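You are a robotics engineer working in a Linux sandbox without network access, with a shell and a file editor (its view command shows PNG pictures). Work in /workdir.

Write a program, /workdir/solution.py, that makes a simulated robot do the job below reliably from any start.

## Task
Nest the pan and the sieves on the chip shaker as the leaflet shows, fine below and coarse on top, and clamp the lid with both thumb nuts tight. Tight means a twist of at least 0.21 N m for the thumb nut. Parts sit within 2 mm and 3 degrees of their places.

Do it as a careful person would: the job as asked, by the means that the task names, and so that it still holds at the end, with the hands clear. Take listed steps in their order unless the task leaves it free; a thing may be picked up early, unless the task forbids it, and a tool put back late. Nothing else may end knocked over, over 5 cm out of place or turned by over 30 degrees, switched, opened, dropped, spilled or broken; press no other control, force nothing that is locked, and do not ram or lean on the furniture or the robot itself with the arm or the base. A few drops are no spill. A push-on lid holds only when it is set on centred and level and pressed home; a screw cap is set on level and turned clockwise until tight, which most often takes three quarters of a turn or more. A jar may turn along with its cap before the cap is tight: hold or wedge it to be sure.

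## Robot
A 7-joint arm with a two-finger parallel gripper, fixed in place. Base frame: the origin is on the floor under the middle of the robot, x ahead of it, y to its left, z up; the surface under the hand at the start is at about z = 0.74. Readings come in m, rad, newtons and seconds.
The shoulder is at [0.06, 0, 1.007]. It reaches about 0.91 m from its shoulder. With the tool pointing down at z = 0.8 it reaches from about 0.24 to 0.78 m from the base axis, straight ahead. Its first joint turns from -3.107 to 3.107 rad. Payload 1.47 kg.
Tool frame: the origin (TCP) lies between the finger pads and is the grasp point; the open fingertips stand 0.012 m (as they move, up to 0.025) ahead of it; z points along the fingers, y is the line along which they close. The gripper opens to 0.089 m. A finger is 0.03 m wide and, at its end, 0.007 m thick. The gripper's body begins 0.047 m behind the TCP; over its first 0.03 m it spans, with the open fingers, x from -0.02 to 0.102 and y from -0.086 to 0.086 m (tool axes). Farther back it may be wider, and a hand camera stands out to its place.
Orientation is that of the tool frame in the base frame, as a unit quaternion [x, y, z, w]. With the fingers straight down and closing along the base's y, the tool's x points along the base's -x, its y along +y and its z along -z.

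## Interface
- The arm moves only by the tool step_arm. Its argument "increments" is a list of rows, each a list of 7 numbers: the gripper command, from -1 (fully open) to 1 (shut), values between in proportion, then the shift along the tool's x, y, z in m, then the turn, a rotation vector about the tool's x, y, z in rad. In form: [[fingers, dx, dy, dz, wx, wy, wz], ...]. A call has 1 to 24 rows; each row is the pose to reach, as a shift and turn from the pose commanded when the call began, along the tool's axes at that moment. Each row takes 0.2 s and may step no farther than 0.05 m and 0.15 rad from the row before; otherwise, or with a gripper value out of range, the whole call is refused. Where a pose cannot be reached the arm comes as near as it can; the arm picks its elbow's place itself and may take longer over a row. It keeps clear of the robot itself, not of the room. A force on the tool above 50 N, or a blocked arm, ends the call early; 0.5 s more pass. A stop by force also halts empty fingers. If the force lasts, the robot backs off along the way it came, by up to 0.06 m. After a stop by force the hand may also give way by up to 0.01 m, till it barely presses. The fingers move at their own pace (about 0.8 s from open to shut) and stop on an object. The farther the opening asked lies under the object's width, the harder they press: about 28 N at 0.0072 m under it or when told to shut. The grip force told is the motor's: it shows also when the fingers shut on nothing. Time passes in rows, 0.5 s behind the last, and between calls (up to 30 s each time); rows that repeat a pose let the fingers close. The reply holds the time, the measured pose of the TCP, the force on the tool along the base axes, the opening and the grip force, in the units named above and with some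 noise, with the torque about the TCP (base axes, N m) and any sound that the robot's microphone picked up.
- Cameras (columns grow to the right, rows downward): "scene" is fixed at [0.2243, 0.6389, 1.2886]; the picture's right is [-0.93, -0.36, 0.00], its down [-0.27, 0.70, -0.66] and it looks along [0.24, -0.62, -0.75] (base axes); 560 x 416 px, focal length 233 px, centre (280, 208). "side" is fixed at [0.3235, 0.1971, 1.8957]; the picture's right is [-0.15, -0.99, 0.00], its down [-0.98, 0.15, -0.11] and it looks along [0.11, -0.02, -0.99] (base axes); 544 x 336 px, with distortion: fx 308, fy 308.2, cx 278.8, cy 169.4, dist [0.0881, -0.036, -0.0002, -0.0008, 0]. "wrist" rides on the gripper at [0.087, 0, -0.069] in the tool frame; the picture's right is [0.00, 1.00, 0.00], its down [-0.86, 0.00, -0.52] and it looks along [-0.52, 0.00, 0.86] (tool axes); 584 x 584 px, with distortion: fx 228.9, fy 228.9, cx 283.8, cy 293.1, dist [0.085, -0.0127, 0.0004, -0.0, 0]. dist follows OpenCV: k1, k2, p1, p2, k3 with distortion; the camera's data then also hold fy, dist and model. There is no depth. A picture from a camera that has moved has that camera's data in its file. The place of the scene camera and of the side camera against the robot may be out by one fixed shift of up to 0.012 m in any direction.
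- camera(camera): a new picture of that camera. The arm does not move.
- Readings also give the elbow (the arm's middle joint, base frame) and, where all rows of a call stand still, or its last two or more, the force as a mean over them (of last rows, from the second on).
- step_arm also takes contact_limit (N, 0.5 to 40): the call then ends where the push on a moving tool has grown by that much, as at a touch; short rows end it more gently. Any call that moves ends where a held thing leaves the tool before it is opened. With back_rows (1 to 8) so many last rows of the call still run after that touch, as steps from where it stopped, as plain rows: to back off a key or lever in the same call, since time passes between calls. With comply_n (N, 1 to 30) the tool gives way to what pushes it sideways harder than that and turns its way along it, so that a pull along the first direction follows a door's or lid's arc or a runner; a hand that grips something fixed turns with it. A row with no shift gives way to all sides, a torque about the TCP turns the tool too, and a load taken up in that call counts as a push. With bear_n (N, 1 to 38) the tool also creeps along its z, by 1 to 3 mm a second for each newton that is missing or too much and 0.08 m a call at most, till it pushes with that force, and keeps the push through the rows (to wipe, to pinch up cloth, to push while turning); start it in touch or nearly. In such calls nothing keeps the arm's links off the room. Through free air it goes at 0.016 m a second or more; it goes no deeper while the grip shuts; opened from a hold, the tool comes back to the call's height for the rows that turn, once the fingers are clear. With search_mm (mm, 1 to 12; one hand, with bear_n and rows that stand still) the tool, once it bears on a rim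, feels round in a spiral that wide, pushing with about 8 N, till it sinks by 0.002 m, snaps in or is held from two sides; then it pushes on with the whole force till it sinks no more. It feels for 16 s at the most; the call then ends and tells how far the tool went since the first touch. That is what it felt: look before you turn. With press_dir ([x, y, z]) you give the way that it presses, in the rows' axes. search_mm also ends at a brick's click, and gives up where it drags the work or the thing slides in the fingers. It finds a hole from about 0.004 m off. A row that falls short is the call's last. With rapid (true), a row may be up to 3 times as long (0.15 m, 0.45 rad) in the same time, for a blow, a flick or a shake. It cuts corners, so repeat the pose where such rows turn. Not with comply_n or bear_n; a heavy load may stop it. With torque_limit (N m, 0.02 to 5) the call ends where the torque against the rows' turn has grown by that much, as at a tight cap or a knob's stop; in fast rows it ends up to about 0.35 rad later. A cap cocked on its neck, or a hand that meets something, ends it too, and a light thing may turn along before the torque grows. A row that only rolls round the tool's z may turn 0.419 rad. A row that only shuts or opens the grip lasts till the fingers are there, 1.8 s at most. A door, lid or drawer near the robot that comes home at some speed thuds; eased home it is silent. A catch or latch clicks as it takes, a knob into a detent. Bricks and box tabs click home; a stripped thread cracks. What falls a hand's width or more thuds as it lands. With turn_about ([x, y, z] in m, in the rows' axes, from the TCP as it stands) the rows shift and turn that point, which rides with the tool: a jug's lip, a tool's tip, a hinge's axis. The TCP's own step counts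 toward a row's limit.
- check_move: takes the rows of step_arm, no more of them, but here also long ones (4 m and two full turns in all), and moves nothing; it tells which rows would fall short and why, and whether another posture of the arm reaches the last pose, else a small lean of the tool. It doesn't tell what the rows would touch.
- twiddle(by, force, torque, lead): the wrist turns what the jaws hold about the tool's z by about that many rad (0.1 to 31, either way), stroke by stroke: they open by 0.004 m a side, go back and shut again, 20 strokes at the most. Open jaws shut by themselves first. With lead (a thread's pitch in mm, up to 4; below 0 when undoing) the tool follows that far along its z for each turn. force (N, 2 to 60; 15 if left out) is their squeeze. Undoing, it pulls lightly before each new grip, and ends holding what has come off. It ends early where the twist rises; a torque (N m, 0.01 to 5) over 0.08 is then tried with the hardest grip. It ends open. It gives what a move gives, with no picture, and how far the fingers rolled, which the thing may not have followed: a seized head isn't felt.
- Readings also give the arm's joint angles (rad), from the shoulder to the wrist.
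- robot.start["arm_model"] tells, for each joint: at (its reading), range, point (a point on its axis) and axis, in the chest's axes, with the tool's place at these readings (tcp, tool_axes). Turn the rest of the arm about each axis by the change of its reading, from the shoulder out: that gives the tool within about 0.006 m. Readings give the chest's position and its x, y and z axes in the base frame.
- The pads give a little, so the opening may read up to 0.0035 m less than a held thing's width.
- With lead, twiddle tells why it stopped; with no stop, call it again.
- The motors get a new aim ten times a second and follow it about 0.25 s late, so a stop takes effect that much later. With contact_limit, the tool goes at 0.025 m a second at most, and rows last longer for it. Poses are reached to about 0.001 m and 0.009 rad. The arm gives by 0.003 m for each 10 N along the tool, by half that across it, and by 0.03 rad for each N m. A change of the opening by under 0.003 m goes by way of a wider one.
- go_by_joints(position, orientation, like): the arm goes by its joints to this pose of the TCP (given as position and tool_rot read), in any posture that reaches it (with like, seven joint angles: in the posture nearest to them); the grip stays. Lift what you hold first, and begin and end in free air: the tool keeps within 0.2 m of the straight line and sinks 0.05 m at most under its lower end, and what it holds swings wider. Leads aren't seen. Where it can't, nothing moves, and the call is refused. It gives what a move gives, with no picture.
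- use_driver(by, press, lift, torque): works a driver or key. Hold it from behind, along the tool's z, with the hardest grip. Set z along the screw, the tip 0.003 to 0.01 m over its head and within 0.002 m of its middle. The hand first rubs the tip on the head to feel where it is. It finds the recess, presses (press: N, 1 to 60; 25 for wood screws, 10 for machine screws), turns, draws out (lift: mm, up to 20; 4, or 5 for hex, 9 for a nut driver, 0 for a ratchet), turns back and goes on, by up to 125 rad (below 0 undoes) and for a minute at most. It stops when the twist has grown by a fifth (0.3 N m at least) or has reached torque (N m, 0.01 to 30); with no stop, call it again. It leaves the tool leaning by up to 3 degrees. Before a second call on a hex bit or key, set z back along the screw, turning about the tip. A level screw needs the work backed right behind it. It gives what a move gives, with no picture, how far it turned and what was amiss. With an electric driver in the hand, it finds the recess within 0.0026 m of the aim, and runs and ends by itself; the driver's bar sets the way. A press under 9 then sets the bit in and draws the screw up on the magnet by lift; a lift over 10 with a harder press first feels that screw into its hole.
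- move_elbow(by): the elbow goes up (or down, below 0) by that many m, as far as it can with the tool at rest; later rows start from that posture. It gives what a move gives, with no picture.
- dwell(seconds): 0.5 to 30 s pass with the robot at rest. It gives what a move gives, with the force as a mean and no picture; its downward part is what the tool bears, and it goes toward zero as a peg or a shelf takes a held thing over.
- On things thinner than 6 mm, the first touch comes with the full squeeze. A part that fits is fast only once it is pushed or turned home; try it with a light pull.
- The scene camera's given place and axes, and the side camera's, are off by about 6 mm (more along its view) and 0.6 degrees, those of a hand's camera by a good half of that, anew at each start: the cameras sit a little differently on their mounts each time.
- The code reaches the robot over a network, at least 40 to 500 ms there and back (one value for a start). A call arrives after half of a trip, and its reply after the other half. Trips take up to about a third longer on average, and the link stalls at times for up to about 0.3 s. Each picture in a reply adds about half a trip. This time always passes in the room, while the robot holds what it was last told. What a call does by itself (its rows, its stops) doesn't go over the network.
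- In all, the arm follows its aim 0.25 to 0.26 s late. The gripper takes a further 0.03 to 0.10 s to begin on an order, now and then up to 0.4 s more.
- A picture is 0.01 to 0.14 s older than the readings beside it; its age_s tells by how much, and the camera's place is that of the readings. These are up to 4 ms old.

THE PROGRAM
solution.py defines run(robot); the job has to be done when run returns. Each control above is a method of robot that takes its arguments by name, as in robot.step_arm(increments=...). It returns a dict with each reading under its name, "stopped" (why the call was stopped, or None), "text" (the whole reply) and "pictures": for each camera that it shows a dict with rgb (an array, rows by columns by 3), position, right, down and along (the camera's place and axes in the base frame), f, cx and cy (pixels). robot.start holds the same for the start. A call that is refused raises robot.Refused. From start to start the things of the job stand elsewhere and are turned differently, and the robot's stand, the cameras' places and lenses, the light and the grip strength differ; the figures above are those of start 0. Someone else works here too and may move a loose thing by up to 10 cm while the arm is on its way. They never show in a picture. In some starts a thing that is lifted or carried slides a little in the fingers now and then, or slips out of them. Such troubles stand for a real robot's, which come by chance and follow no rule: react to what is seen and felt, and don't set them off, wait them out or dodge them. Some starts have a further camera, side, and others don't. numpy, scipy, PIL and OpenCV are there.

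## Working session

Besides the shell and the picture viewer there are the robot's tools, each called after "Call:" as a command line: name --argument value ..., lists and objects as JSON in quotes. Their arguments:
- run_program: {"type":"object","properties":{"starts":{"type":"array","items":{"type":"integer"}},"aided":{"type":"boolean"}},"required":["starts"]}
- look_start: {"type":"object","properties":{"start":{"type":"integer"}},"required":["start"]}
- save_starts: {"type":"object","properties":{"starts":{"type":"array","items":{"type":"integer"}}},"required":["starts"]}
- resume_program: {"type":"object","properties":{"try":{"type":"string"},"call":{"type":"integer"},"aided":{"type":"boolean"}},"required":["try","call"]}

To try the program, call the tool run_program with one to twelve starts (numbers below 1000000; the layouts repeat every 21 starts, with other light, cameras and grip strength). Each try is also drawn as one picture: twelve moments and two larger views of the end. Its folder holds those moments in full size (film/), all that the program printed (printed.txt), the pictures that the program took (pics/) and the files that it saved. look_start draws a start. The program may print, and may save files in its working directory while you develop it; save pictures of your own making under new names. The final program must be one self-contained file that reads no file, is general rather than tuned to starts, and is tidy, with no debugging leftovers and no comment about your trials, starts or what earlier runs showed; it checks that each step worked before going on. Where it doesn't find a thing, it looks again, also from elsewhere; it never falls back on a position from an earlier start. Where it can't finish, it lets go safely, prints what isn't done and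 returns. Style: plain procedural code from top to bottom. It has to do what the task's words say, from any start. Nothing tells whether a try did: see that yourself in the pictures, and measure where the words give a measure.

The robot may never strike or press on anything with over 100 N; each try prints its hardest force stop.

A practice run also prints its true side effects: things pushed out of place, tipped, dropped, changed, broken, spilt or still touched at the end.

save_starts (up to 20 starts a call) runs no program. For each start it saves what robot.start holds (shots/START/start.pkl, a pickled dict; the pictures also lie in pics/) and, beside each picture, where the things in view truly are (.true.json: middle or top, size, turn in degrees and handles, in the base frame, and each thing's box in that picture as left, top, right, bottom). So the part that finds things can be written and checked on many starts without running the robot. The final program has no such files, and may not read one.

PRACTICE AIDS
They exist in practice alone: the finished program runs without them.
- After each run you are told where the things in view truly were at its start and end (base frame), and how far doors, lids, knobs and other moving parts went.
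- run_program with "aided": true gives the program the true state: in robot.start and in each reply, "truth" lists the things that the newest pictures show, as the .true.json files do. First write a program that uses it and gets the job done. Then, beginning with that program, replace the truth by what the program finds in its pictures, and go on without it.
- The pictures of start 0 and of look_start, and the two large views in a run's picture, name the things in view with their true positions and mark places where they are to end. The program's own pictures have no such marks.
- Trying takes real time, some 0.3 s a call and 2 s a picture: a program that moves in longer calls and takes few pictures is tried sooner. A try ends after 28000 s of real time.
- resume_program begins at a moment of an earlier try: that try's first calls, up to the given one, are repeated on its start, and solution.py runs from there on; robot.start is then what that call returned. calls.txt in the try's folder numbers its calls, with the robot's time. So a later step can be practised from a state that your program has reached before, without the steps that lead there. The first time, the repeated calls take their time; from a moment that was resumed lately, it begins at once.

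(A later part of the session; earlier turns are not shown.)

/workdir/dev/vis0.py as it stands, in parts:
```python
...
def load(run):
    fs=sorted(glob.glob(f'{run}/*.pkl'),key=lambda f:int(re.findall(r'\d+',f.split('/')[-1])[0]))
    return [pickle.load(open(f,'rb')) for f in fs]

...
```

Call:
run_program --starts '[148,149,150,151,152,153,154,155,156,157,158,159]'

```text
start 148: the program ran to its end; ended at 767 s after 445 calls; force stops 0; side effects: none; picture: runs/046_start148/film.png
truly, at the start (base frame, m): chip shaker middle [0.483, 0.293, 0.844], turned 46.0 degrees; catch pan middle [0.737, 0.316, 0.761], turned -90.0 degrees; fine sieve middle [0.221, 0.618, 0.761], turned -2.0 degrees; medium sieve middle [0.828, 0.092, 0.761], turned -136.0 degrees; coarse sieve middle [0.518, 0.541, 0.761], turned -141.0 degrees; clamp lid middle [0.261, 0.422, 0.755], turned 33.0 degrees; thumb nut middle [0.671, 0.187, 0.748], turned 145.0 degrees; thumb nut middle [0.657, 0.387, 0.748], turned 67.0 degrees
truly, at the end (base frame, m): chip shaker middle [0.483, 0.293, 0.844], turned 46.0 degrees; catch pan middle [0.484, 0.294, 0.807], turned -163.0 degrees; fine sieve middle [0.484, 0.293, 0.841], turned -48.0 degrees; medium sieve middle [0.484, 0.294, 0.875], turned -179.0 degrees; coarse sieve middle [0.484, 0.293, 0.909], turned -173.0 degrees; clamp lid middle [0.484, 0.294, 0.945], turned -135.0 degrees; thumb nut middle [0.433, 0.242, 0.944], turned -109.0 degrees; thumb nut middle [0.534, 0.345, 0.944], turned 107.0 degrees
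Done: the stack is nested and both nuts are tight.

start 149: the program ran to its end; ended at 709 s after 424 calls; force stops 0; side effects: none; picture: runs/046_start149/film.png
truly, at the start (base frame, m): chip shaker middle [0.47, -0.367, 0.844], turned 175.0 degrees; catch pan middle [0.649, -0.476, 0.761], turned 88.0 degrees; fine sieve middle [0.603, 0.085, 0.761], turned -95.0 degrees; medium sieve middle [0.503, -0.677, 0.761], turned -3.0 degrees; coarse sieve middle [0.763, -0.075, 0.761], turned -119.0 degrees; clamp lid middle [0.343, -0.129, 0.755], turned 69.0 degrees; thumb nut middle [0.616, -0.311, 0.748], turned -163.0 degrees; thumb nut middle [0.424, -0.537, 0.748], turned -74.0 degrees
truly, at the end (base frame, m): chip shaker middle [0.47, -0.367, 0.844], turned 175.0 degrees; catch pan middle [0.47, -0.367, 0.807], turned 51.0 degrees; fine sieve middle [0.47, -0.367, 0.841], turned -131.0 degrees; medium sieve middle [0.469, -0.367, 0.875], turned -69.0 degrees; coarse sieve middle [0.469, -0.366, 0.909], turned -170.0 degrees; clamp lid middle [0.47, -0.367, 0.945], turned -5.0 degrees; thumb nut middle [0.541, -0.373, 0.944], turned -148.0 degrees; thumb nut middle [0.398, -0.361, 0.944], turned 14.0 degrees; leaflet middle [0.83, -0.416, 0.873], turned -94.0 degrees
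Done: the stack is nested and both nuts are tight.

start 150: the program ran to its end; ended at 983 s after 537 calls; force stops 0; side effects: none; picture: runs/046_start150/film.png
truly, at the start (base frame, m): chip shaker middle [0.678, -0.291, 0.844], turned 101.0 degrees; catch pan middle [0.397, -0.44, 0.761], turned 130.0 degrees; fine sieve middle [0.635, 0.22, 0.761], turned -12.0 degrees; medium sieve middle [0.643, -0.588, 0.761], turned -147.0 degrees; coarse sieve middle [0.63, -0.011, 0.761], turned 159.0 degrees; clamp lid middle [0.354, -0.014, 0.755], turned -160.0 degrees; thumb nut middle [0.407, -0.218, 0.748], turned 36.0 degrees; thumb nut middle [0.454, -0.136, 0.748], turned 168.0 degrees
truly, at the end (base frame, m): chip shaker middle [0.678, -0.291, 0.844], turned 101.0 degrees; catch pan middle [0.678, -0.292, 0.807], turned 110.0 degrees; fine sieve middle [0.678, -0.292, 0.841], turned -90.0 degrees; medium sieve middle [0.679, -0.292, 0.875], turned -57.0 degrees; coarse sieve middle [0.679, -0.292, 0.909], turned -162.0 degrees; clamp lid middle [0.679, -0.291, 0.945], turned -78.0 degrees; thumb nut middle [0.693, -0.362, 0.944], turned 68.0 degrees; thumb nut middle [0.664, -0.221, 0.944], turned -106.0 degrees; leaflet middle [0.89, -0.311, 0.873], turned -92.0 degrees
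Done: the stack is nested and both nuts are tight.

start 151: the program ran to its end; ended at 645 s after 396 calls; force stops 0; side effects: none; picture: runs/046_start151/film.png
truly, at the start (base frame, m): chip shaker middle [0.244, -0.366, 0.844], turned 152.0 degrees; catch pan middle [0.615, -0.51, 0.761], turned -178.0 degrees; fine sieve middle [0.739, -0.158, 0.761], turned 132.0 degrees; medium sieve middle [0.265, -0.677, 0.761], turned 36.0 degrees; coarse sieve middle [0.509, -0.373, 0.761], turned -36.0 degrees; clamp lid middle [0.474, -0.149, 0.755], turned 65.0 degrees; thumb nut middle [0.401, -0.6, 0.748], turned -139.0 degrees; thumb nut middle [0.317, -0.559, 0.748], turned 129.0 degrees
truly, at the end (base frame, m): chip shaker middle [0.244, -0.366, 0.844], turned 152.0 degrees; catch pan middle [0.244, -0.367, 0.807], turned -85.0 degrees; fine sieve middle [0.243, -0.366, 0.841], turned 90.0 degrees; medium sieve middle [0.244, -0.366, 0.875], turned 54.0 degrees; coarse sieve middle [0.244, -0.366, 0.909], turned -63.0 degrees; clamp lid middle [0.244, -0.366, 0.945], turned -29.0 degrees; thumb nut middle [0.18, -0.332, 0.944], turned -65.0 degrees; thumb nut middle [0.307, -0.4, 0.944], turned -142.0 degrees
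Done: the stack is nested and both nuts are tight.

start 152: the program ran to its end; ended at 655 s after 404 calls; force stops 0; side effects: none; picture: runs/046_start152/film.png
truly, at the start (base frame, m): chip shaker middle [0.509, -0.169, 0.844], turned -166.0 degrees; catch pan middle [0.746, -0.393, 0.761], turned 178.0 degrees; fine sieve middle [0.584, 0.0, 0.761], turned -2.0 degrees; medium sieve middle [0.69, -0.59, 0.761], turned -137.0 degrees; coarse sieve middle [0.751, -0.003, 0.761], turned -158.0 degrees; clamp lid middle [0.384, 0.049, 0.755], turned 93.0 degrees; thumb nut middle [0.37, -0.309, 0.748], turned -35.0 degrees; thumb nut middle [0.32, -0.405, 0.748], turned -169.0 degrees
truly, at the end (base frame, m): chip shaker middle [0.509, -0.169, 0.844], turned -166.0 degrees; catch pan middle [0.509, -0.169, 0.807], turned -67.0 degrees; fine sieve middle [0.509, -0.168, 0.841], turned -2.0 degrees; medium sieve middle [0.509, -0.168, 0.875], turned -168.0 degrees; coarse sieve middle [0.509, -0.168, 0.909], turned 168.0 degrees; clamp lid middle [0.51, -0.169, 0.945], turned 14.0 degrees; thumb nut middle [0.579, -0.151, 0.944], turned 78.0 degrees; thumb nut middle [0.439, -0.186, 0.944], turned -57.0 degrees
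Done: the stack is nested and both nuts are tight.

start 153: the program ran to its end; ended at 690 s after 427 calls; force stops 0; side effects: none; picture: runs/046_start153/film.png
truly, at the start (base frame, m): chip shaker middle [0.623, -0.205, 0.844], turned -80.0 degrees; catch pan middle [0.311, -0.328, 0.761], turned -79.0 degrees; fine sieve middle [0.727, 0.136, 0.761], turned -13.0 degrees; medium sieve middle [0.689, -0.515, 0.761], turned -81.0 degrees; coarse sieve middle [0.732, -0.002, 0.761], turned -102.0 degrees; clamp lid middle [0.393, -0.03, 0.755], turned 148.0 degrees; thumb nut middle [0.424, -0.154, 0.748], turned 176.0 degrees; thumb nut middle [0.768, -0.307, 0.748], turned -64.0 degrees
truly, at the end (base frame, m): chip shaker middle [0.623, -0.205, 0.844], turned -80.0 degrees; catch pan middle [0.623, -0.205, 0.807], turned -114.0 degrees; fine sieve middle [0.623, -0.205, 0.841], turned -46.0 degrees; medium sieve middle [0.623, -0.204, 0.875], turned -147.0 degrees; coarse sieve middle [0.624, -0.205, 0.909], turned -122.0 degrees; clamp lid middle [0.624, -0.204, 0.945], turned 100.0 degrees; thumb nut middle [0.611, -0.134, 0.944], turned -100.0 degrees; thumb nut middle [0.636, -0.276, 0.944], turned 37.0 degrees; leaflet middle [0.952, -0.013, 0.873], turned -90.0 degrees
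Done: the stack is nested and both nuts are tight.

start 154: the program ran to its end; ended at 688 s after 438 calls; force stops 0; side effects: none; picture: runs/046_start154/film.png
truly, at the start (base frame, m): chip shaker middle [0.412, -0.489, 0.844], turned -137.0 degrees; catch pan middle [0.292, -0.636, 0.761], turned -156.0 degrees; fine sieve middle [0.565, -0.559, 0.761], turned 59.0 degrees; medium sieve middle [0.099, -0.575, 0.761], turned -131.0 degrees; coarse sieve middle [0.665, -0.291, 0.761], turned -177.0 degrees; clamp lid middle [0.424, -0.203, 0.755], turned -41.0 degrees; thumb nut middle [0.332, -0.382, 0.748], turned 134.0 degrees; thumb nut middle [0.238, -0.369, 0.748], turned -134.0 degrees
truly, at the end (base frame, m): chip shaker middle [0.412, -0.489, 0.844], turned -137.0 degrees; catch pan middle [0.412, -0.489, 0.807], turned 143.0 degrees; fine sieve middle [0.412, -0.489, 0.841], turned 60.0 degrees; medium sieve middle [0.412, -0.489, 0.875], turned -148.0 degrees; coarse sieve middle [0.412, -0.489, 0.909], turned 122.0 degrees; clamp lid middle [0.412, -0.49, 0.945], turned -136.0 degrees; thumb nut middle [0.464, -0.439, 0.944], turned 179.0 degrees; thumb nut middle [0.36, -0.538, 0.944], turned -57.0 degrees; leaflet middle [0.718, -0.694, 0.873], turned -139.0 degrees
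Done: the stack is nested and both nuts are tight.

start 155: the program ran to its end; ended at 636 s after 403 calls; force stops 0; side effects: none; picture: runs/046_start155/film.png
truly, at the start (base frame, m): chip shaker middle [0.383, -0.402, 0.844], turned 13.0 degrees; catch pan middle [0.641, -0.284, 0.761], turned 140.0 degrees; fine sieve middle [0.739, 0.166, 0.761], turned -25.0 degrees; medium sieve middle [0.727, -0.569, 0.761], turned -114.0 degrees; coarse sieve middle [0.683, -0.06, 0.761], turned -51.0 degrees; clamp lid middle [0.446, 0.041, 0.755], turned -100.0 degrees; thumb nut middle [0.463, -0.19, 0.748], turned 102.0 degrees; thumb nut middle [0.576, -0.146, 0.748], turned 10.0 degrees
truly, at the end (base frame, m): chip shaker middle [0.383, -0.402, 0.844], turned 13.0 degrees; catch pan middle [0.384, -0.402, 0.807], turned -178.0 degrees; fine sieve middle [0.384, -0.402, 0.841], turned -58.0 degrees; medium sieve middle [0.384, -0.402, 0.875], turned -177.0 degrees; coarse sieve middle [0.384, -0.402, 0.909], turned -97.0 degrees; clamp lid middle [0.384, -0.402, 0.945], turned -168.0 degrees; thumb nut middle [0.454, -0.386, 0.944], turned 166.0 degrees; thumb nut middle [0.313, -0.418, 0.944], turned 31.0 degrees
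Done: the stack is nested and both nuts are tight.

start 156: the program ran to its end; ended at 703 s after 423 calls; force stops 0; side effects: none; picture: runs/046_start156/film.png
truly, at the start (base frame, m): chip shaker middle [0.559, 0.118, 0.844], turned -147.0 degrees; catch pan middle [0.729, -0.154, 0.761], turned -92.0 degrees; fine sieve middle [0.675, 0.348, 0.761], turned -130.0 degrees; medium sieve middle [0.628, -0.392, 0.761], turned 177.0 degrees; coarse sieve middle [0.781, 0.061, 0.761], turned -35.0 degrees; clamp lid middle [0.486, 0.31, 0.755], turned 0.0 degrees; thumb nut middle [0.579, -0.193, 0.748], turned 38.0 degrees; thumb nut middle [0.557, -0.092, 0.748], turned -33.0 degrees
truly, at the end (base frame, m): chip shaker middle [0.559, 0.118, 0.844], turned -147.0 degrees; catch pan middle [0.559, 0.118, 0.807], turned -45.0 degrees; fine sieve middle [0.56, 0.118, 0.841], turned -166.0 degrees; medium sieve middle [0.559, 0.118, 0.875], turned -118.0 degrees; coarse sieve middle [0.559, 0.118, 0.909], turned -62.0 degrees; clamp lid middle [0.559, 0.118, 0.945], turned -147.0 degrees; thumb nut middle [0.499, 0.078, 0.944], turned 133.0 degrees; thumb nut middle [0.62, 0.157, 0.944], turned 82.0 degrees
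Done: the stack is nested and both nuts are tight.

start 157: the program ran to its end; ended at 970 s after 484 calls; force stops 0; side effects: none; picture: runs/046_start157/film.png
truly, at the start (base frame, m): chip shaker middle [0.678, -0.11, 0.844], turned -13.0 degrees; catch pan middle [0.711, -0.284, 0.761], turned 63.0 degrees; fine sieve middle [0.7, 0.247, 0.761], turned -70.0 degrees; medium sieve middle [0.662, -0.5, 0.761], turned -75.0 degrees; coarse sieve middle [0.7, 0.101, 0.761], turned 5.0 degrees; clamp lid middle [0.484, 0.269, 0.755], turned 119.0 degrees; thumb nut middle [0.519, -0.32, 0.748], turned 40.0 degrees; thumb nut middle [0.42, -0.241, 0.748], turned 120.0 degrees
truly, at the end (base frame, m): chip shaker middle [0.678, -0.11, 0.844], turned -13.0 degrees; catch pan middle [0.678, -0.11, 0.807], turned 88.0 degrees; fine sieve middle [0.679, -0.11, 0.841], turned -129.0 degrees; medium sieve middle [0.678, -0.111, 0.875], turned 18.0 degrees; coarse sieve middle [0.678, -0.11, 0.909], turned -24.0 degrees; clamp lid middle [0.678, -0.111, 0.945], turned 168.0 degrees; thumb nut middle [0.749, -0.126, 0.944], turned 97.0 degrees; thumb nut middle [0.608, -0.095, 0.944], turned -125.0 degrees; leaflet middle [0.944, -0.087, 0.873], turned -94.0 degrees
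Done: the stack is nested and both nuts are tight.

start 158: the program ran to its end; ended at 728 s after 425 calls; force stops 0; side effects: none; picture: runs/046_start158/film.png
truly, at the start (base frame, m): chip shaker middle [0.645, -0.187, 0.844], turned 9.0 degrees; catch pan middle [0.721, -0.445, 0.761], turned -167.0 degrees; fine sieve middle [0.542, -0.03, 0.761], turned 174.0 degrees; medium sieve middle [0.431, -0.527, 0.761], turned 149.0 degrees; coarse sieve middle [0.761, 0.026, 0.761], turned 171.0 degrees; clamp lid middle [0.374, -0.09, 0.755], turned -2.0 degrees; thumb nut middle [0.451, -0.383, 0.748], turned -152.0 degrees; thumb nut middle [0.605, -0.436, 0.748], turned -5.0 degrees
truly, at the end (base frame, m): chip shaker middle [0.645, -0.187, 0.844], turned 8.0 degrees; catch pan middle [0.645, -0.187, 0.807], turned -23.0 degrees; fine sieve middle [0.645, -0.187, 0.841], turned 169.0 degrees; medium sieve middle [0.645, -0.186, 0.875], turned -157.0 degrees; coarse sieve middle [0.645, -0.187, 0.909], turned 150.0 degrees; clamp lid middle [0.645, -0.187, 0.945], turned 8.0 degrees; thumb nut middle [0.574, -0.197, 0.944], turned -54.0 degrees; thumb nut middle [0.716, -0.176, 0.944], turned 75.0 degrees; leaflet middle [0.946, -0.196, 0.873], turned -86.0 degrees
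Done: the stack is nested and both nuts are tight.

start 159: the program ran to its end; ended at 665 s after 409 calls; force stops 0; side effects: none; picture: runs/046_start159/film.png
truly, at the start (base frame, m): chip shaker middle [0.552, -0.223, 0.844], turned -170.0 degrees; catch pan middle [0.804, -0.38, 0.761], turned -112.0 degrees; fine sieve middle [0.678, 0.267, 0.761], turned -38.0 degrees; medium sieve middle [0.5, -0.41, 0.761], turned -15.0 degrees; coarse sieve middle [0.732, 0.063, 0.761], turned -17.0 degrees; clamp lid middle [0.484, 0.049, 0.755], turned -23.0 degrees; thumb nut middle [0.701, -0.304, 0.748], turned -42.0 degrees; thumb nut middle [0.576, -0.51, 0.748], turned 31.0 degrees
truly, at the end (base frame, m): chip shaker middle [0.552, -0.223, 0.844], turned -170.0 degrees; catch pan middle [0.553, -0.224, 0.807], turned 19.0 degrees; fine sieve middle [0.553, -0.223, 0.841], turned -76.0 degrees; medium sieve middle [0.553, -0.223, 0.875], turned 43.0 degrees; coarse sieve middle [0.553, -0.224, 0.909], turned -54.0 degrees; clamp lid middle [0.553, -0.224, 0.945], turned -171.0 degrees; thumb nut middle [0.623, -0.211, 0.944], turned -11.0 degrees; thumb nut middle [0.481, -0.235, 0.944], turned 116.0 degrees
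Done: the stack is nested and both nuts are tight.
```

```bash
cd /workdir && ls runs/046_start150 && ls runs/046_start150/pics | head -8 && ls runs/046_start150/film && sed -n 1,40p runs/046_start150/calls.txt | cut -c1-220; tail -30 runs/046_start150/calls.txt | cut -c1-220
```

```text
calls.txt
film
film.png
pics
printed.txt
solution.py
000_scene.json
000_scene.png
000_side.json
000_side.png
000_wrist.json
000_wrist.png
005_wrist.json
005_wrist.png
00_0s.png
01_53s.png
02_92s.png
03_116s.png
04_168s.png
05_233s.png
06_327s.png
07_457s.png
08_635s.png
09_746s.png
10_874s.png
11_983s.png
1 1.5 s step_arm
2 3.4 s step_arm
3 7.1 s go_by_joints
4 7.3 s camera
5 9.8 s go_by_joints
6 10.1 s camera
7 12.0 s go_by_joints
8 12.2 s camera
9 14.3 s go_by_joints
10 14.5 s camera
11 23.0 s step_arm
12 24.6 s go_by_joints
13 24.8 s camera
14 26.7 s go_by_joints
15 26.9 s camera
16 28.8 s go_by_joints
17 29.0 s camera
18 30.8 s go_by_joints
19 31.0 s camera
20 32.9 s go_by_joints
21 33.1 s camera
22 45.5 s go_by_joints
23 45.7 s camera
24 49.6 s go_by_joints
25 49.9 s camera
26 53.1 s go_by_joints
27 53.3 s camera
28 60.3 s go_by_joints
29 60.5 s camera
30 64.2 s step_arm
31 65.2 s go_by_joints
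32 67.5 s step_arm
33 67.8 s camera
34 69.1 s step_arm
35 71.6 s step_arm
36 73.3 s step_arm
37 75.0 s step_arm
38 75.2 s camera
39 77.9 s step_arm
40 80.7 s go_by_joints
508 937.3 s step_arm
509 938.8 s step_arm
510 940.2 s step_arm
511 941.8 s step_arm
512 943.8 s go_by_joints
513 945.1 s step_arm
514 947.3 s step_arm
515 947.5 s camera
516 949.0 s step_arm
517 950.6 s step_arm
518 952.1 s step_arm
519 953.8 s step_arm
520 955.1 s step_arm
521 956.8 s step_arm
522 958.1 s go_by_joints
523 959.4 s step_arm
524 961.5 s step_arm
525 961.8 s camera
526 963.4 s step_arm
527 964.9 s step_arm
528 966.8 s step_arm
529 968.4 s step_arm
530 969.7 s step_arm
531 971.3 s step_arm
532 975.3 s go_by_joints
533 975.5 s camera
534 978.6 s go_by_joints
535 978.9 s camera
536 982.1 s go_by_joints
537 982.3 s camera
```

View /workdir/runs/046_start150/film.png

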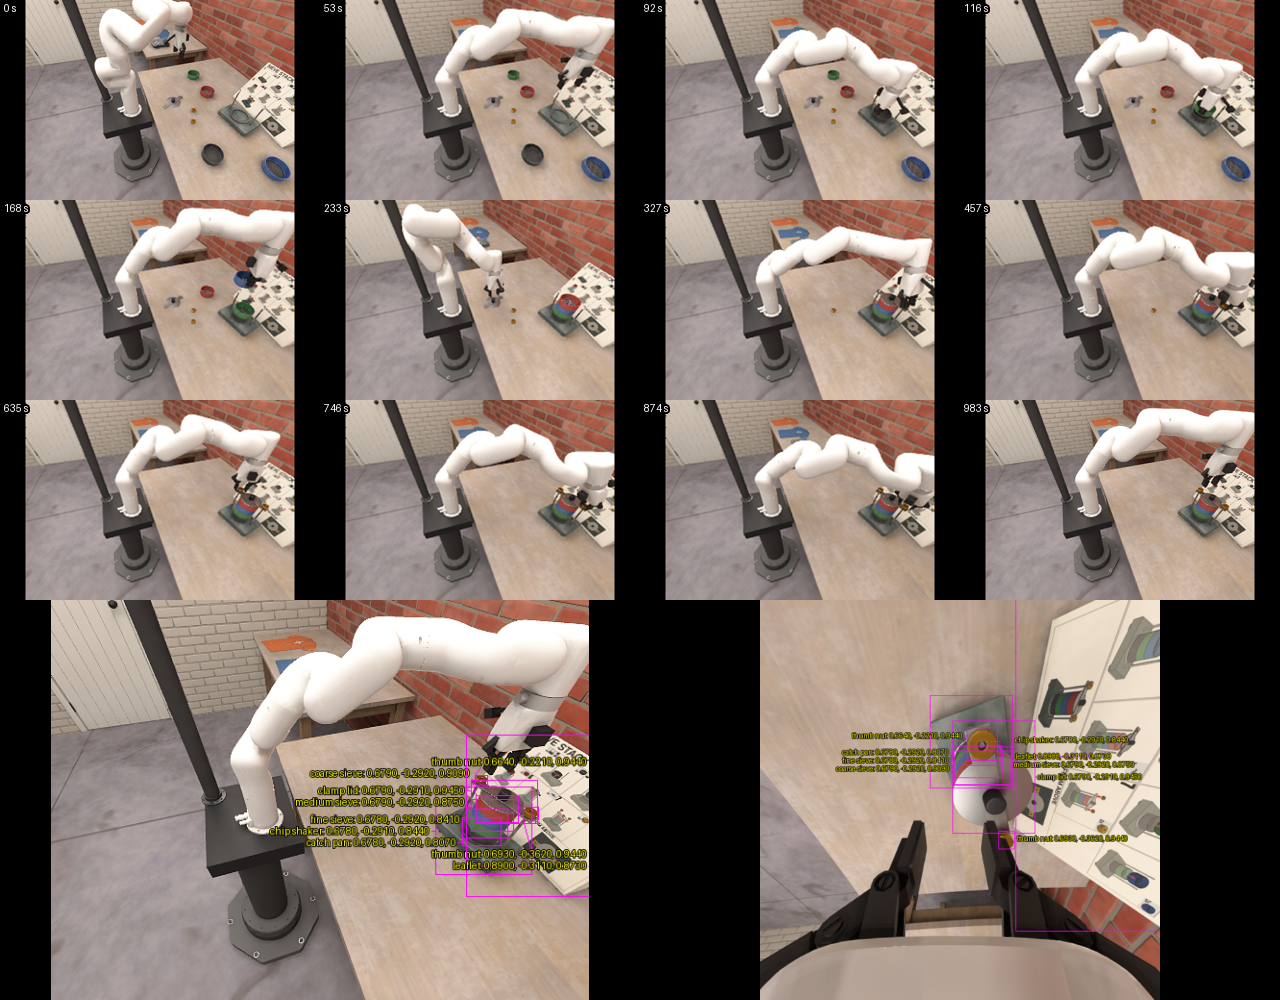

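```bash
cd /workdir && cat runs/046_start150/pics/005_wrist.json | head -c 900; echo; cat > t59.py <<'E'
import sys,glob,json,re,numpy as np
for run in sorted(glob.glob(sys.argv[1])):
    calls=[l.split() for l in open(run+'/calls.txt')]
    cams=[i for i,c in enumerate(calls) if c[3]=='camera']
    pics=sorted(glob.glob(run+'/pics/*_wrist.json'),key=lambda p:int(p.split('/')[-1].split('_')[0]))[1:]
    out=[];prev=-1
    for i,p in zip(cams,pics):
        d=json.load(open(p)); seq=''.join(c[3][0] for c in calls[prev+1:i]); prev=i
        seq=re.sub(r's{4,}',lambda m:f's{len(m.group())}',seq)
        out.append(f"{seq}[{d['position'][2]-0.74:.2f}]".replace('0.','.'))
    print(run[-3:],len(cams),len(pics),' '.join(out))
E
python3 t59.py 'runs/046_*'
```

```text
{"position": [0.3635, 0.4697, 1.2143], "right": [0.8403, -0.5422, -0.0031], "down": [-0.5317, -0.8253, 0.1901], "along": [-0.1057, -0.1582, -0.9817], "f": 228.9, "cx": 283.8, "cy": 293.1, "fy": 228.9, "dist": [0.085, -0.0127, 0.0004, -0.0, 0], "model": "radial", "age_s": 0.056}
148 67 67 ssg[.47] g[.47] g[.47] g[.47] g[.36] g[.36] g[.36] g[.37] sgs[.17] s4[.17] sg[.36] s[.18] s4[.21] sg[.36] s[.17] s6[.36] g[.37] s[.17] s4[.17] sg[.36] s[.21] s6[.24] sg[.36] ss[.17] s5[.17] sg[.36] s[.24] s8[.27] sg[.37] s[.17] s4[.17] sg[.36] s[.28] s10[.31] sg[.36] ss[.16] s4[.16] sg[.36] s[.32] s10[.35] sg[.38] gs[.16] s4[.16] sg[.37] s[.33] s63g[.36] ss[.15] s4[.15] sg[.36] s[.32] s63[.29] s6gss[.29] s5gss[.29] s5gss[.29] s5gss[.29] s5gss[.29] s5gss[.29] s6gss[.29] s6gss[.29] s6gss[.29] s6gss[.29] s6gss[.29] s6gss[.29] s6gss[.29] s7g[.38] g[.38] g[.38]
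149 67 67 ssg[.47] g[.47] g[.47] g[.48] g[.36] g[.36] g[.36] g[.36] sgs[.17] s4[.17] sg[.36] s[.18] s4[.21] sg[.36] gs[.17] s4[.17] ss[.36] s[.17] s4[.17] sg[.36] s[.22] s4[.25] sg[.35] ss[.16] s5[.17] sg[.36] s[.25] s4[.28] sg[.37] s[.17] s4[.17] sg[.36] s[.28] s4[.31] sg[.36] ss[.16] s4[.16] sg[.36] s[.32] s4[.34] sg[.36] gs[.15] s4[.15] sg[.36] s[.32] s62g[.36] ss[.15] s4[.15] sg[.36] s[.32] s62[.29] s6gss[.29] s5gss[.29] s5gss[.29] s5gss[.29] s6gss[.29] s6gss[.29] s6gss[.29] s5gss[.29] s6gss[.29] s6gss[.29] s5gss[.29] s6gss[.29] s6gss[.29] s6g[.38] g[.38] g[.38]
150 76 76 ssg[.47] g[.47] g[.47] g[.47] sg[.45] g[.45] g[.45] g[.44] g[.44] g[.36] g[.36] g[.36] g[.36] sgs[.17] s4[.17] sg[.36] s[.18] s4[.21] sg[.36] s[.16] s4[.17] sg[.36] s[.21] s9[.24] ssg[.35] sgs[.16] s5[.17] sg[.37] g[.38] g[.38] g[.38] gs[.25] s4[.28] ssg[.36] s[.17] s4[.17] sg[.36] s[.28] s6[.31] sg[.37] ss[.17] s4[.17] sg[.37] s[.33] s4[.35] ssg[.38] gs[.18] s4[.18] sg[.38] s[.34] s112g[.36] sgs[.15] s4[.15] sg[.36] s[.31] s61[.29] s6gss[.32] s5gss[.29] s6gss[.32] s5gss[.29] s6gss[.32] s6gss[.30] s7gss[.32] s6gss[.29] s7gss[.32] s7gss[.29] s6gss[.33] s6gss[.29] s5gss[.32] s6gss[.29] s6gss[.32] s6gss[.29] s6gss[.32] s6g[.38] g[.38] g[.38]
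151 62 62 ssg[.47] g[.47] g[.47] g[.47] g[.36] g[.36] g[.36] g[.36] sgs[.17] s4[.17] sg[.36] s[.18] s4[.21] sg[.37] gs[.17] s4[.17] sg[.36] s[.21] s6[.24] sg[.37] s[.17] s4[.17] sg[.36] s[.24] s4[.27] sg[.36] s[.17] s4[.17] sg[.36] s[.28] s4[.31] sg[.36] ss[.16] s4[.16] sg[.35] s[.32] s4[.34] sg[.36] gs[.15] s4[.15] sg[.36] s[.31] s62g[.37] ss[.15] s4[.15] sg[.36] s[.31] s63[.29] s6gss[.29] s5gss[.29] s5gss[.29] s5gss[.29] s5gss[.29] s6gss[.29] s6gss[.29] s6gss[.29] s6gss[.29] s6gss[.29] s6gss[.29] s6g[.38] g[.38] g[.38]
152 62 62 ssg[.47] g[.47] g[.48] g[.47] g[.36] g[.36] g[.36] g[.36] sgs[.17] s5[.17] sg[.36] s[.17] s4[.20] sg[.36] gs[.17] s4[.17] sg[.36] s[.21] s6[.24] sg[.35] sgs[.16] s5[.16] sg[.36] s[.24] s6[.28] sg[.37] gs[.17] s4[.17] sg[.36] s[.28] s4[.31] sg[.36] ss[.16] s4[.16] sg[.36] s[.32] s4[.34] sg[.36] s[.15] s4[.15] sg[.36] s[.31] s63g[.36] sgs[.15] s4[.15] sg[.36] s[.31] s62[.29] s6gss[.29] s5gss[.29] s5gss[.29] s5gss[.29] s6gss[.29] s6gss[.29] s6gss[.29] s6gss[.29] s6gss[.29] s6gss[.29] s6gss[.29] s6g[.38] g[.38] g[.38]
153 68 68 ssg[.47] g[.47] g[.47] g[.48] g[.36] g[.36] g[.36] g[.39] ss[.18] s5[.18] sg[.38] s5g[.36] ss[.17] s4[.17] sg[.36] s[.18] s4[.21] sg[.36] gs[.17] s4[.17] sg[.36] s[.22] s4[.25] sg[.36] ss[.16] s5[.17] sg[.36] s[.25] s6[.28] sg[.36] s[.17] s4[.17] sg[.36] s[.28] s6[.31] sg[.36] ss[.16] s6g[.36] gs[.16] s4[.16] sg[.36] s[.32] s4[.35] g[.36] s[.15] s4[.15] sg[.36] s[.32] s63g[.36] sgs[.15] s4[.15] sg[.36] s[.32] s62[.29] s6gss[.29] s4gss[.29] s5gss[.29] s5gss[.29] s6gss[.29] s6gss[.29] s6gss[.29] s6gss[.29] s6gss[.29] s6gss[.29] s5gss[.29] s6g[.38] g[.38] g[.38]
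154 72 72 ssg[.47] g[.47] g[.47] g[.47] g[.36] g[.36] g[.36] g[.36] sgs[.17] s4[.17] sg[.36] s[.18] s4[.21] sg[.37] ss[.17] s4[.17] ssg[.36] sgs[.17] s5[.17] s4g[.36] sgs[.17] s5[.17] sg[.36] s[.21] s4[.24] sg[.36] s[.17] s4[.17] sg[.36] s[.25] s4[.28] sg[.37] s[.17] s4[.17] sg[.36] s[.29] s4[.32] sg[.36] ss[.16] s4[.16] sg[.36] s[.32] s4[.34] sg[.37] gs[.16] s4[.16] sg[.37] s[.33] s63g[.36] ss[.15] s4[.15] ss[.36] s[.17] sgs[.15] s4[.15] sg[.36] s[.32] s62[.29] s6gss[.29] s5gss[.29] s5gss[.29] s5gss[.29] s6gss[.29] s6gss[.29] s6gss[.29] s6gss[.29] s6gss[.29] s6gss[.29] s5gss[.29] s6g[.38] g[.38] g[.38]
155 62 62 ssg[.47] g[.48] g[.47] g[.47] g[.36] g[.36] g[.36] g[.36] sgs[.17] s4[.17] sg[.36] s[.18] s4[.21] sg[.37] s[.17] s4[.17] sg[.36] s[.21] s8[.24] sg[.34] ss[.15] s5[.15] sg[.36] s[.25] s4[.28] sg[.36] s[.17] s4[.17] sg[.36] s[.28] s6[.31] sg[.36] ss[.16] s4[.16] sg[.36] s[.32] s7[.34] sg[.36] s[.15] s4[.15] sg[.36] s[.32] s62g[.36] sgs[.15] s4[.15] sg[.36] s[.32] s61[.29] s6gss[.29] s5gss[.29] s5gss[.29] s6gss[.29] s6gss[.29] s6gss[.29] s6gss[.29] s6gss[.29] s5gss[.29] s6gss[.29] s6gss[.29] s6g[.38] g[.38] g[.38]
156 66 66 ssg[.47] g[.47] g[.47] g[.48] g[.36] g[.36] g[.36] g[.37] ss[.17] s4[.17] sg[.36] s[.18] s6[.21] sg[.37] gs[.17] ss[.37] g[.37] s[.17] s4[.17] sg[.36] s[.21] s4[.25] sg[.37] s[.17] s4[.17] sg[.36] s[.25] s6[.28] sg[.37] s[.17] s4[.17] sg[.36] s[.28] s6[.31] sg[.36] ss[.16] s4[.16] sg[.36] s[.32] s4[.34] sg[.36] gs[.15] s4[.15] sg[.36] s[.32] s65g[.36] sgs[.15] s4[.15] sg[.36] s[.32] s61[.29] s6gss[.29] s6gss[.30] s6gss[.29] s6gss[.30] s7gss[.29] s7gss[.29] s5gss[.29] s6gss[.29] s6gss[.29] s6gss[.29] s6gss[.29] s6gss[.29] s6g[.38] g[.38] g[.38]
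157 73 73 ssg[.47] g[.47] g[.47] g[.48] g[.36] g[.36] g[.36] g[.36] ss[.17] ss[.36] g[.37] s[.17] s4[.17] sg[.36] s[.18] s4[.21] sg[.37] s[.17] s4[.17] sg[.36] s[.22] s4[.25] sg[.36] ss[.17] s5[.17] sg[.36] s[.25] s4[.28] sg[.36] s[.17] s4[.17] sg[.36] s[.28] s4[.31] sg[.36] ss[.16] s4[.16] sg[.36] s[.32] s4[.34] sg[.38] gs[.17] s4[.17] sg[.38] s[.34] s111g[.36] sgs[.15] s4[.15] ssg[.36] s[.17] sgs[.15] s4[.15] sssg[.36] s[.17] sgs[.15] s4[.15] sg[.36] s[.32] s61[.30] s6gss[.31] s5gss[.29] s5gss[.31] s5gss[.29] s6gss[.31] s6gss[.29] s6gss[.31] s7gss[.29] s6gss[.31] s7gss[.29] s6gss[.31] s7g[.38] g[.38] g[.38]
158 62 62 ssg[.48] g[.47] g[.47] g[.47] g[.36] g[.36] g[.36] g[.35] sgs[.17] s5[.17] sg[.36] s[.18] s4[.21] sg[.36] gs[.17] s4[.17] sg[.36] s[.21] s4[.24] sg[.36] s[.17] s4[.17] sg[.36] s[.25] s4[.28] sg[.37] gs[.17] s4[.17] sg[.36] s[.28] s4[.31] sg[.36] ss[.16] s4[.16] sg[.36] s[.32] s4[.34] sg[.37] gs[.16] s4[.16] sg[.37] s[.33] s84g[.36] sgs[.15] s4[.15] sg[.36] s[.32] s62[.29] s6gss[.30] s6gss[.29] s5gss[.30] s6gss[.29] s6gss[.30] s7gss[.29] s6gss[.30] s7gss[.29] s6gss[.30] s7gss[.29] s6gss[.30] s7g[.38] g[.38] g[.38]
159 65 65 ssg[.47] g[.48] g[.47] g[.47] g[.36] g[.36] g[.36] g[.35] ss[.16] s5[.17] sg[.36] s[.18] s4[.21] sg[.37] gs[.17] s4[.17] sg[.36] s[.22] s4[.25] sg[.36] gs[.17] s4[.17] ss[.36] gs[.17] s4[.17] sg[.36] s[.25] s4[.28] sg[.37] s[.17] s4[.17] sg[.36] s[.29] s4[.32] sg[.36] ss[.16] s4[.16] sg[.36] s[.32] s4[.35] g[.38] gs[.16] s4[.16] sg[.37] s[.33] s64g[.38] sgs[.16] s4[.16] sg[.37] s[.33] s63[.30] s6gss[.29] s5gss[.29] s5gss[.29] s5gss[.29] s6gss[.29] s6gss[.29] s6gss[.29] s6gss[.29] s6gss[.29] s6gss[.29] s6gss[.29] s6g[.38] g[.38] g[.38]
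```

```bash
cd /workdir && cat > t60.py <<'E'
import glob,cv2,numpy as np
def sheet(spec,name):
    rows=[]
    for st,a in spec:
        pics=sorted(glob.glob(f'runs/046_start{st}/pics/*_wrist.png'),key=lambda p:int(p.split('/')[-1].split('_')[0]))[1:]
        row=[]
        for i in range(a,a+7):
            im=cv2.imread(pics[i])[60:470,87:497]; im=cv2.resize(im,(256,256),interpolation=cv2.INTER_AREA)
            cv2.putText(im,f'{st} #{i}',(4,16),0,0.55,(0,0,255),2); row.append(im)
        rows.append(np.hstack(row))
    cv2.imwrite(name,np.vstack(rows))
sheet([(148,13),(149,13),(153,35),(156,13),(157,7),(159,19)],'pics/r046_a.png')
sheet([(154,13),(154,19),(154,48),(157,45),(157,51)],'pics/r046_b.png')
E
python3 t60.py
```

```text
(no output)
```

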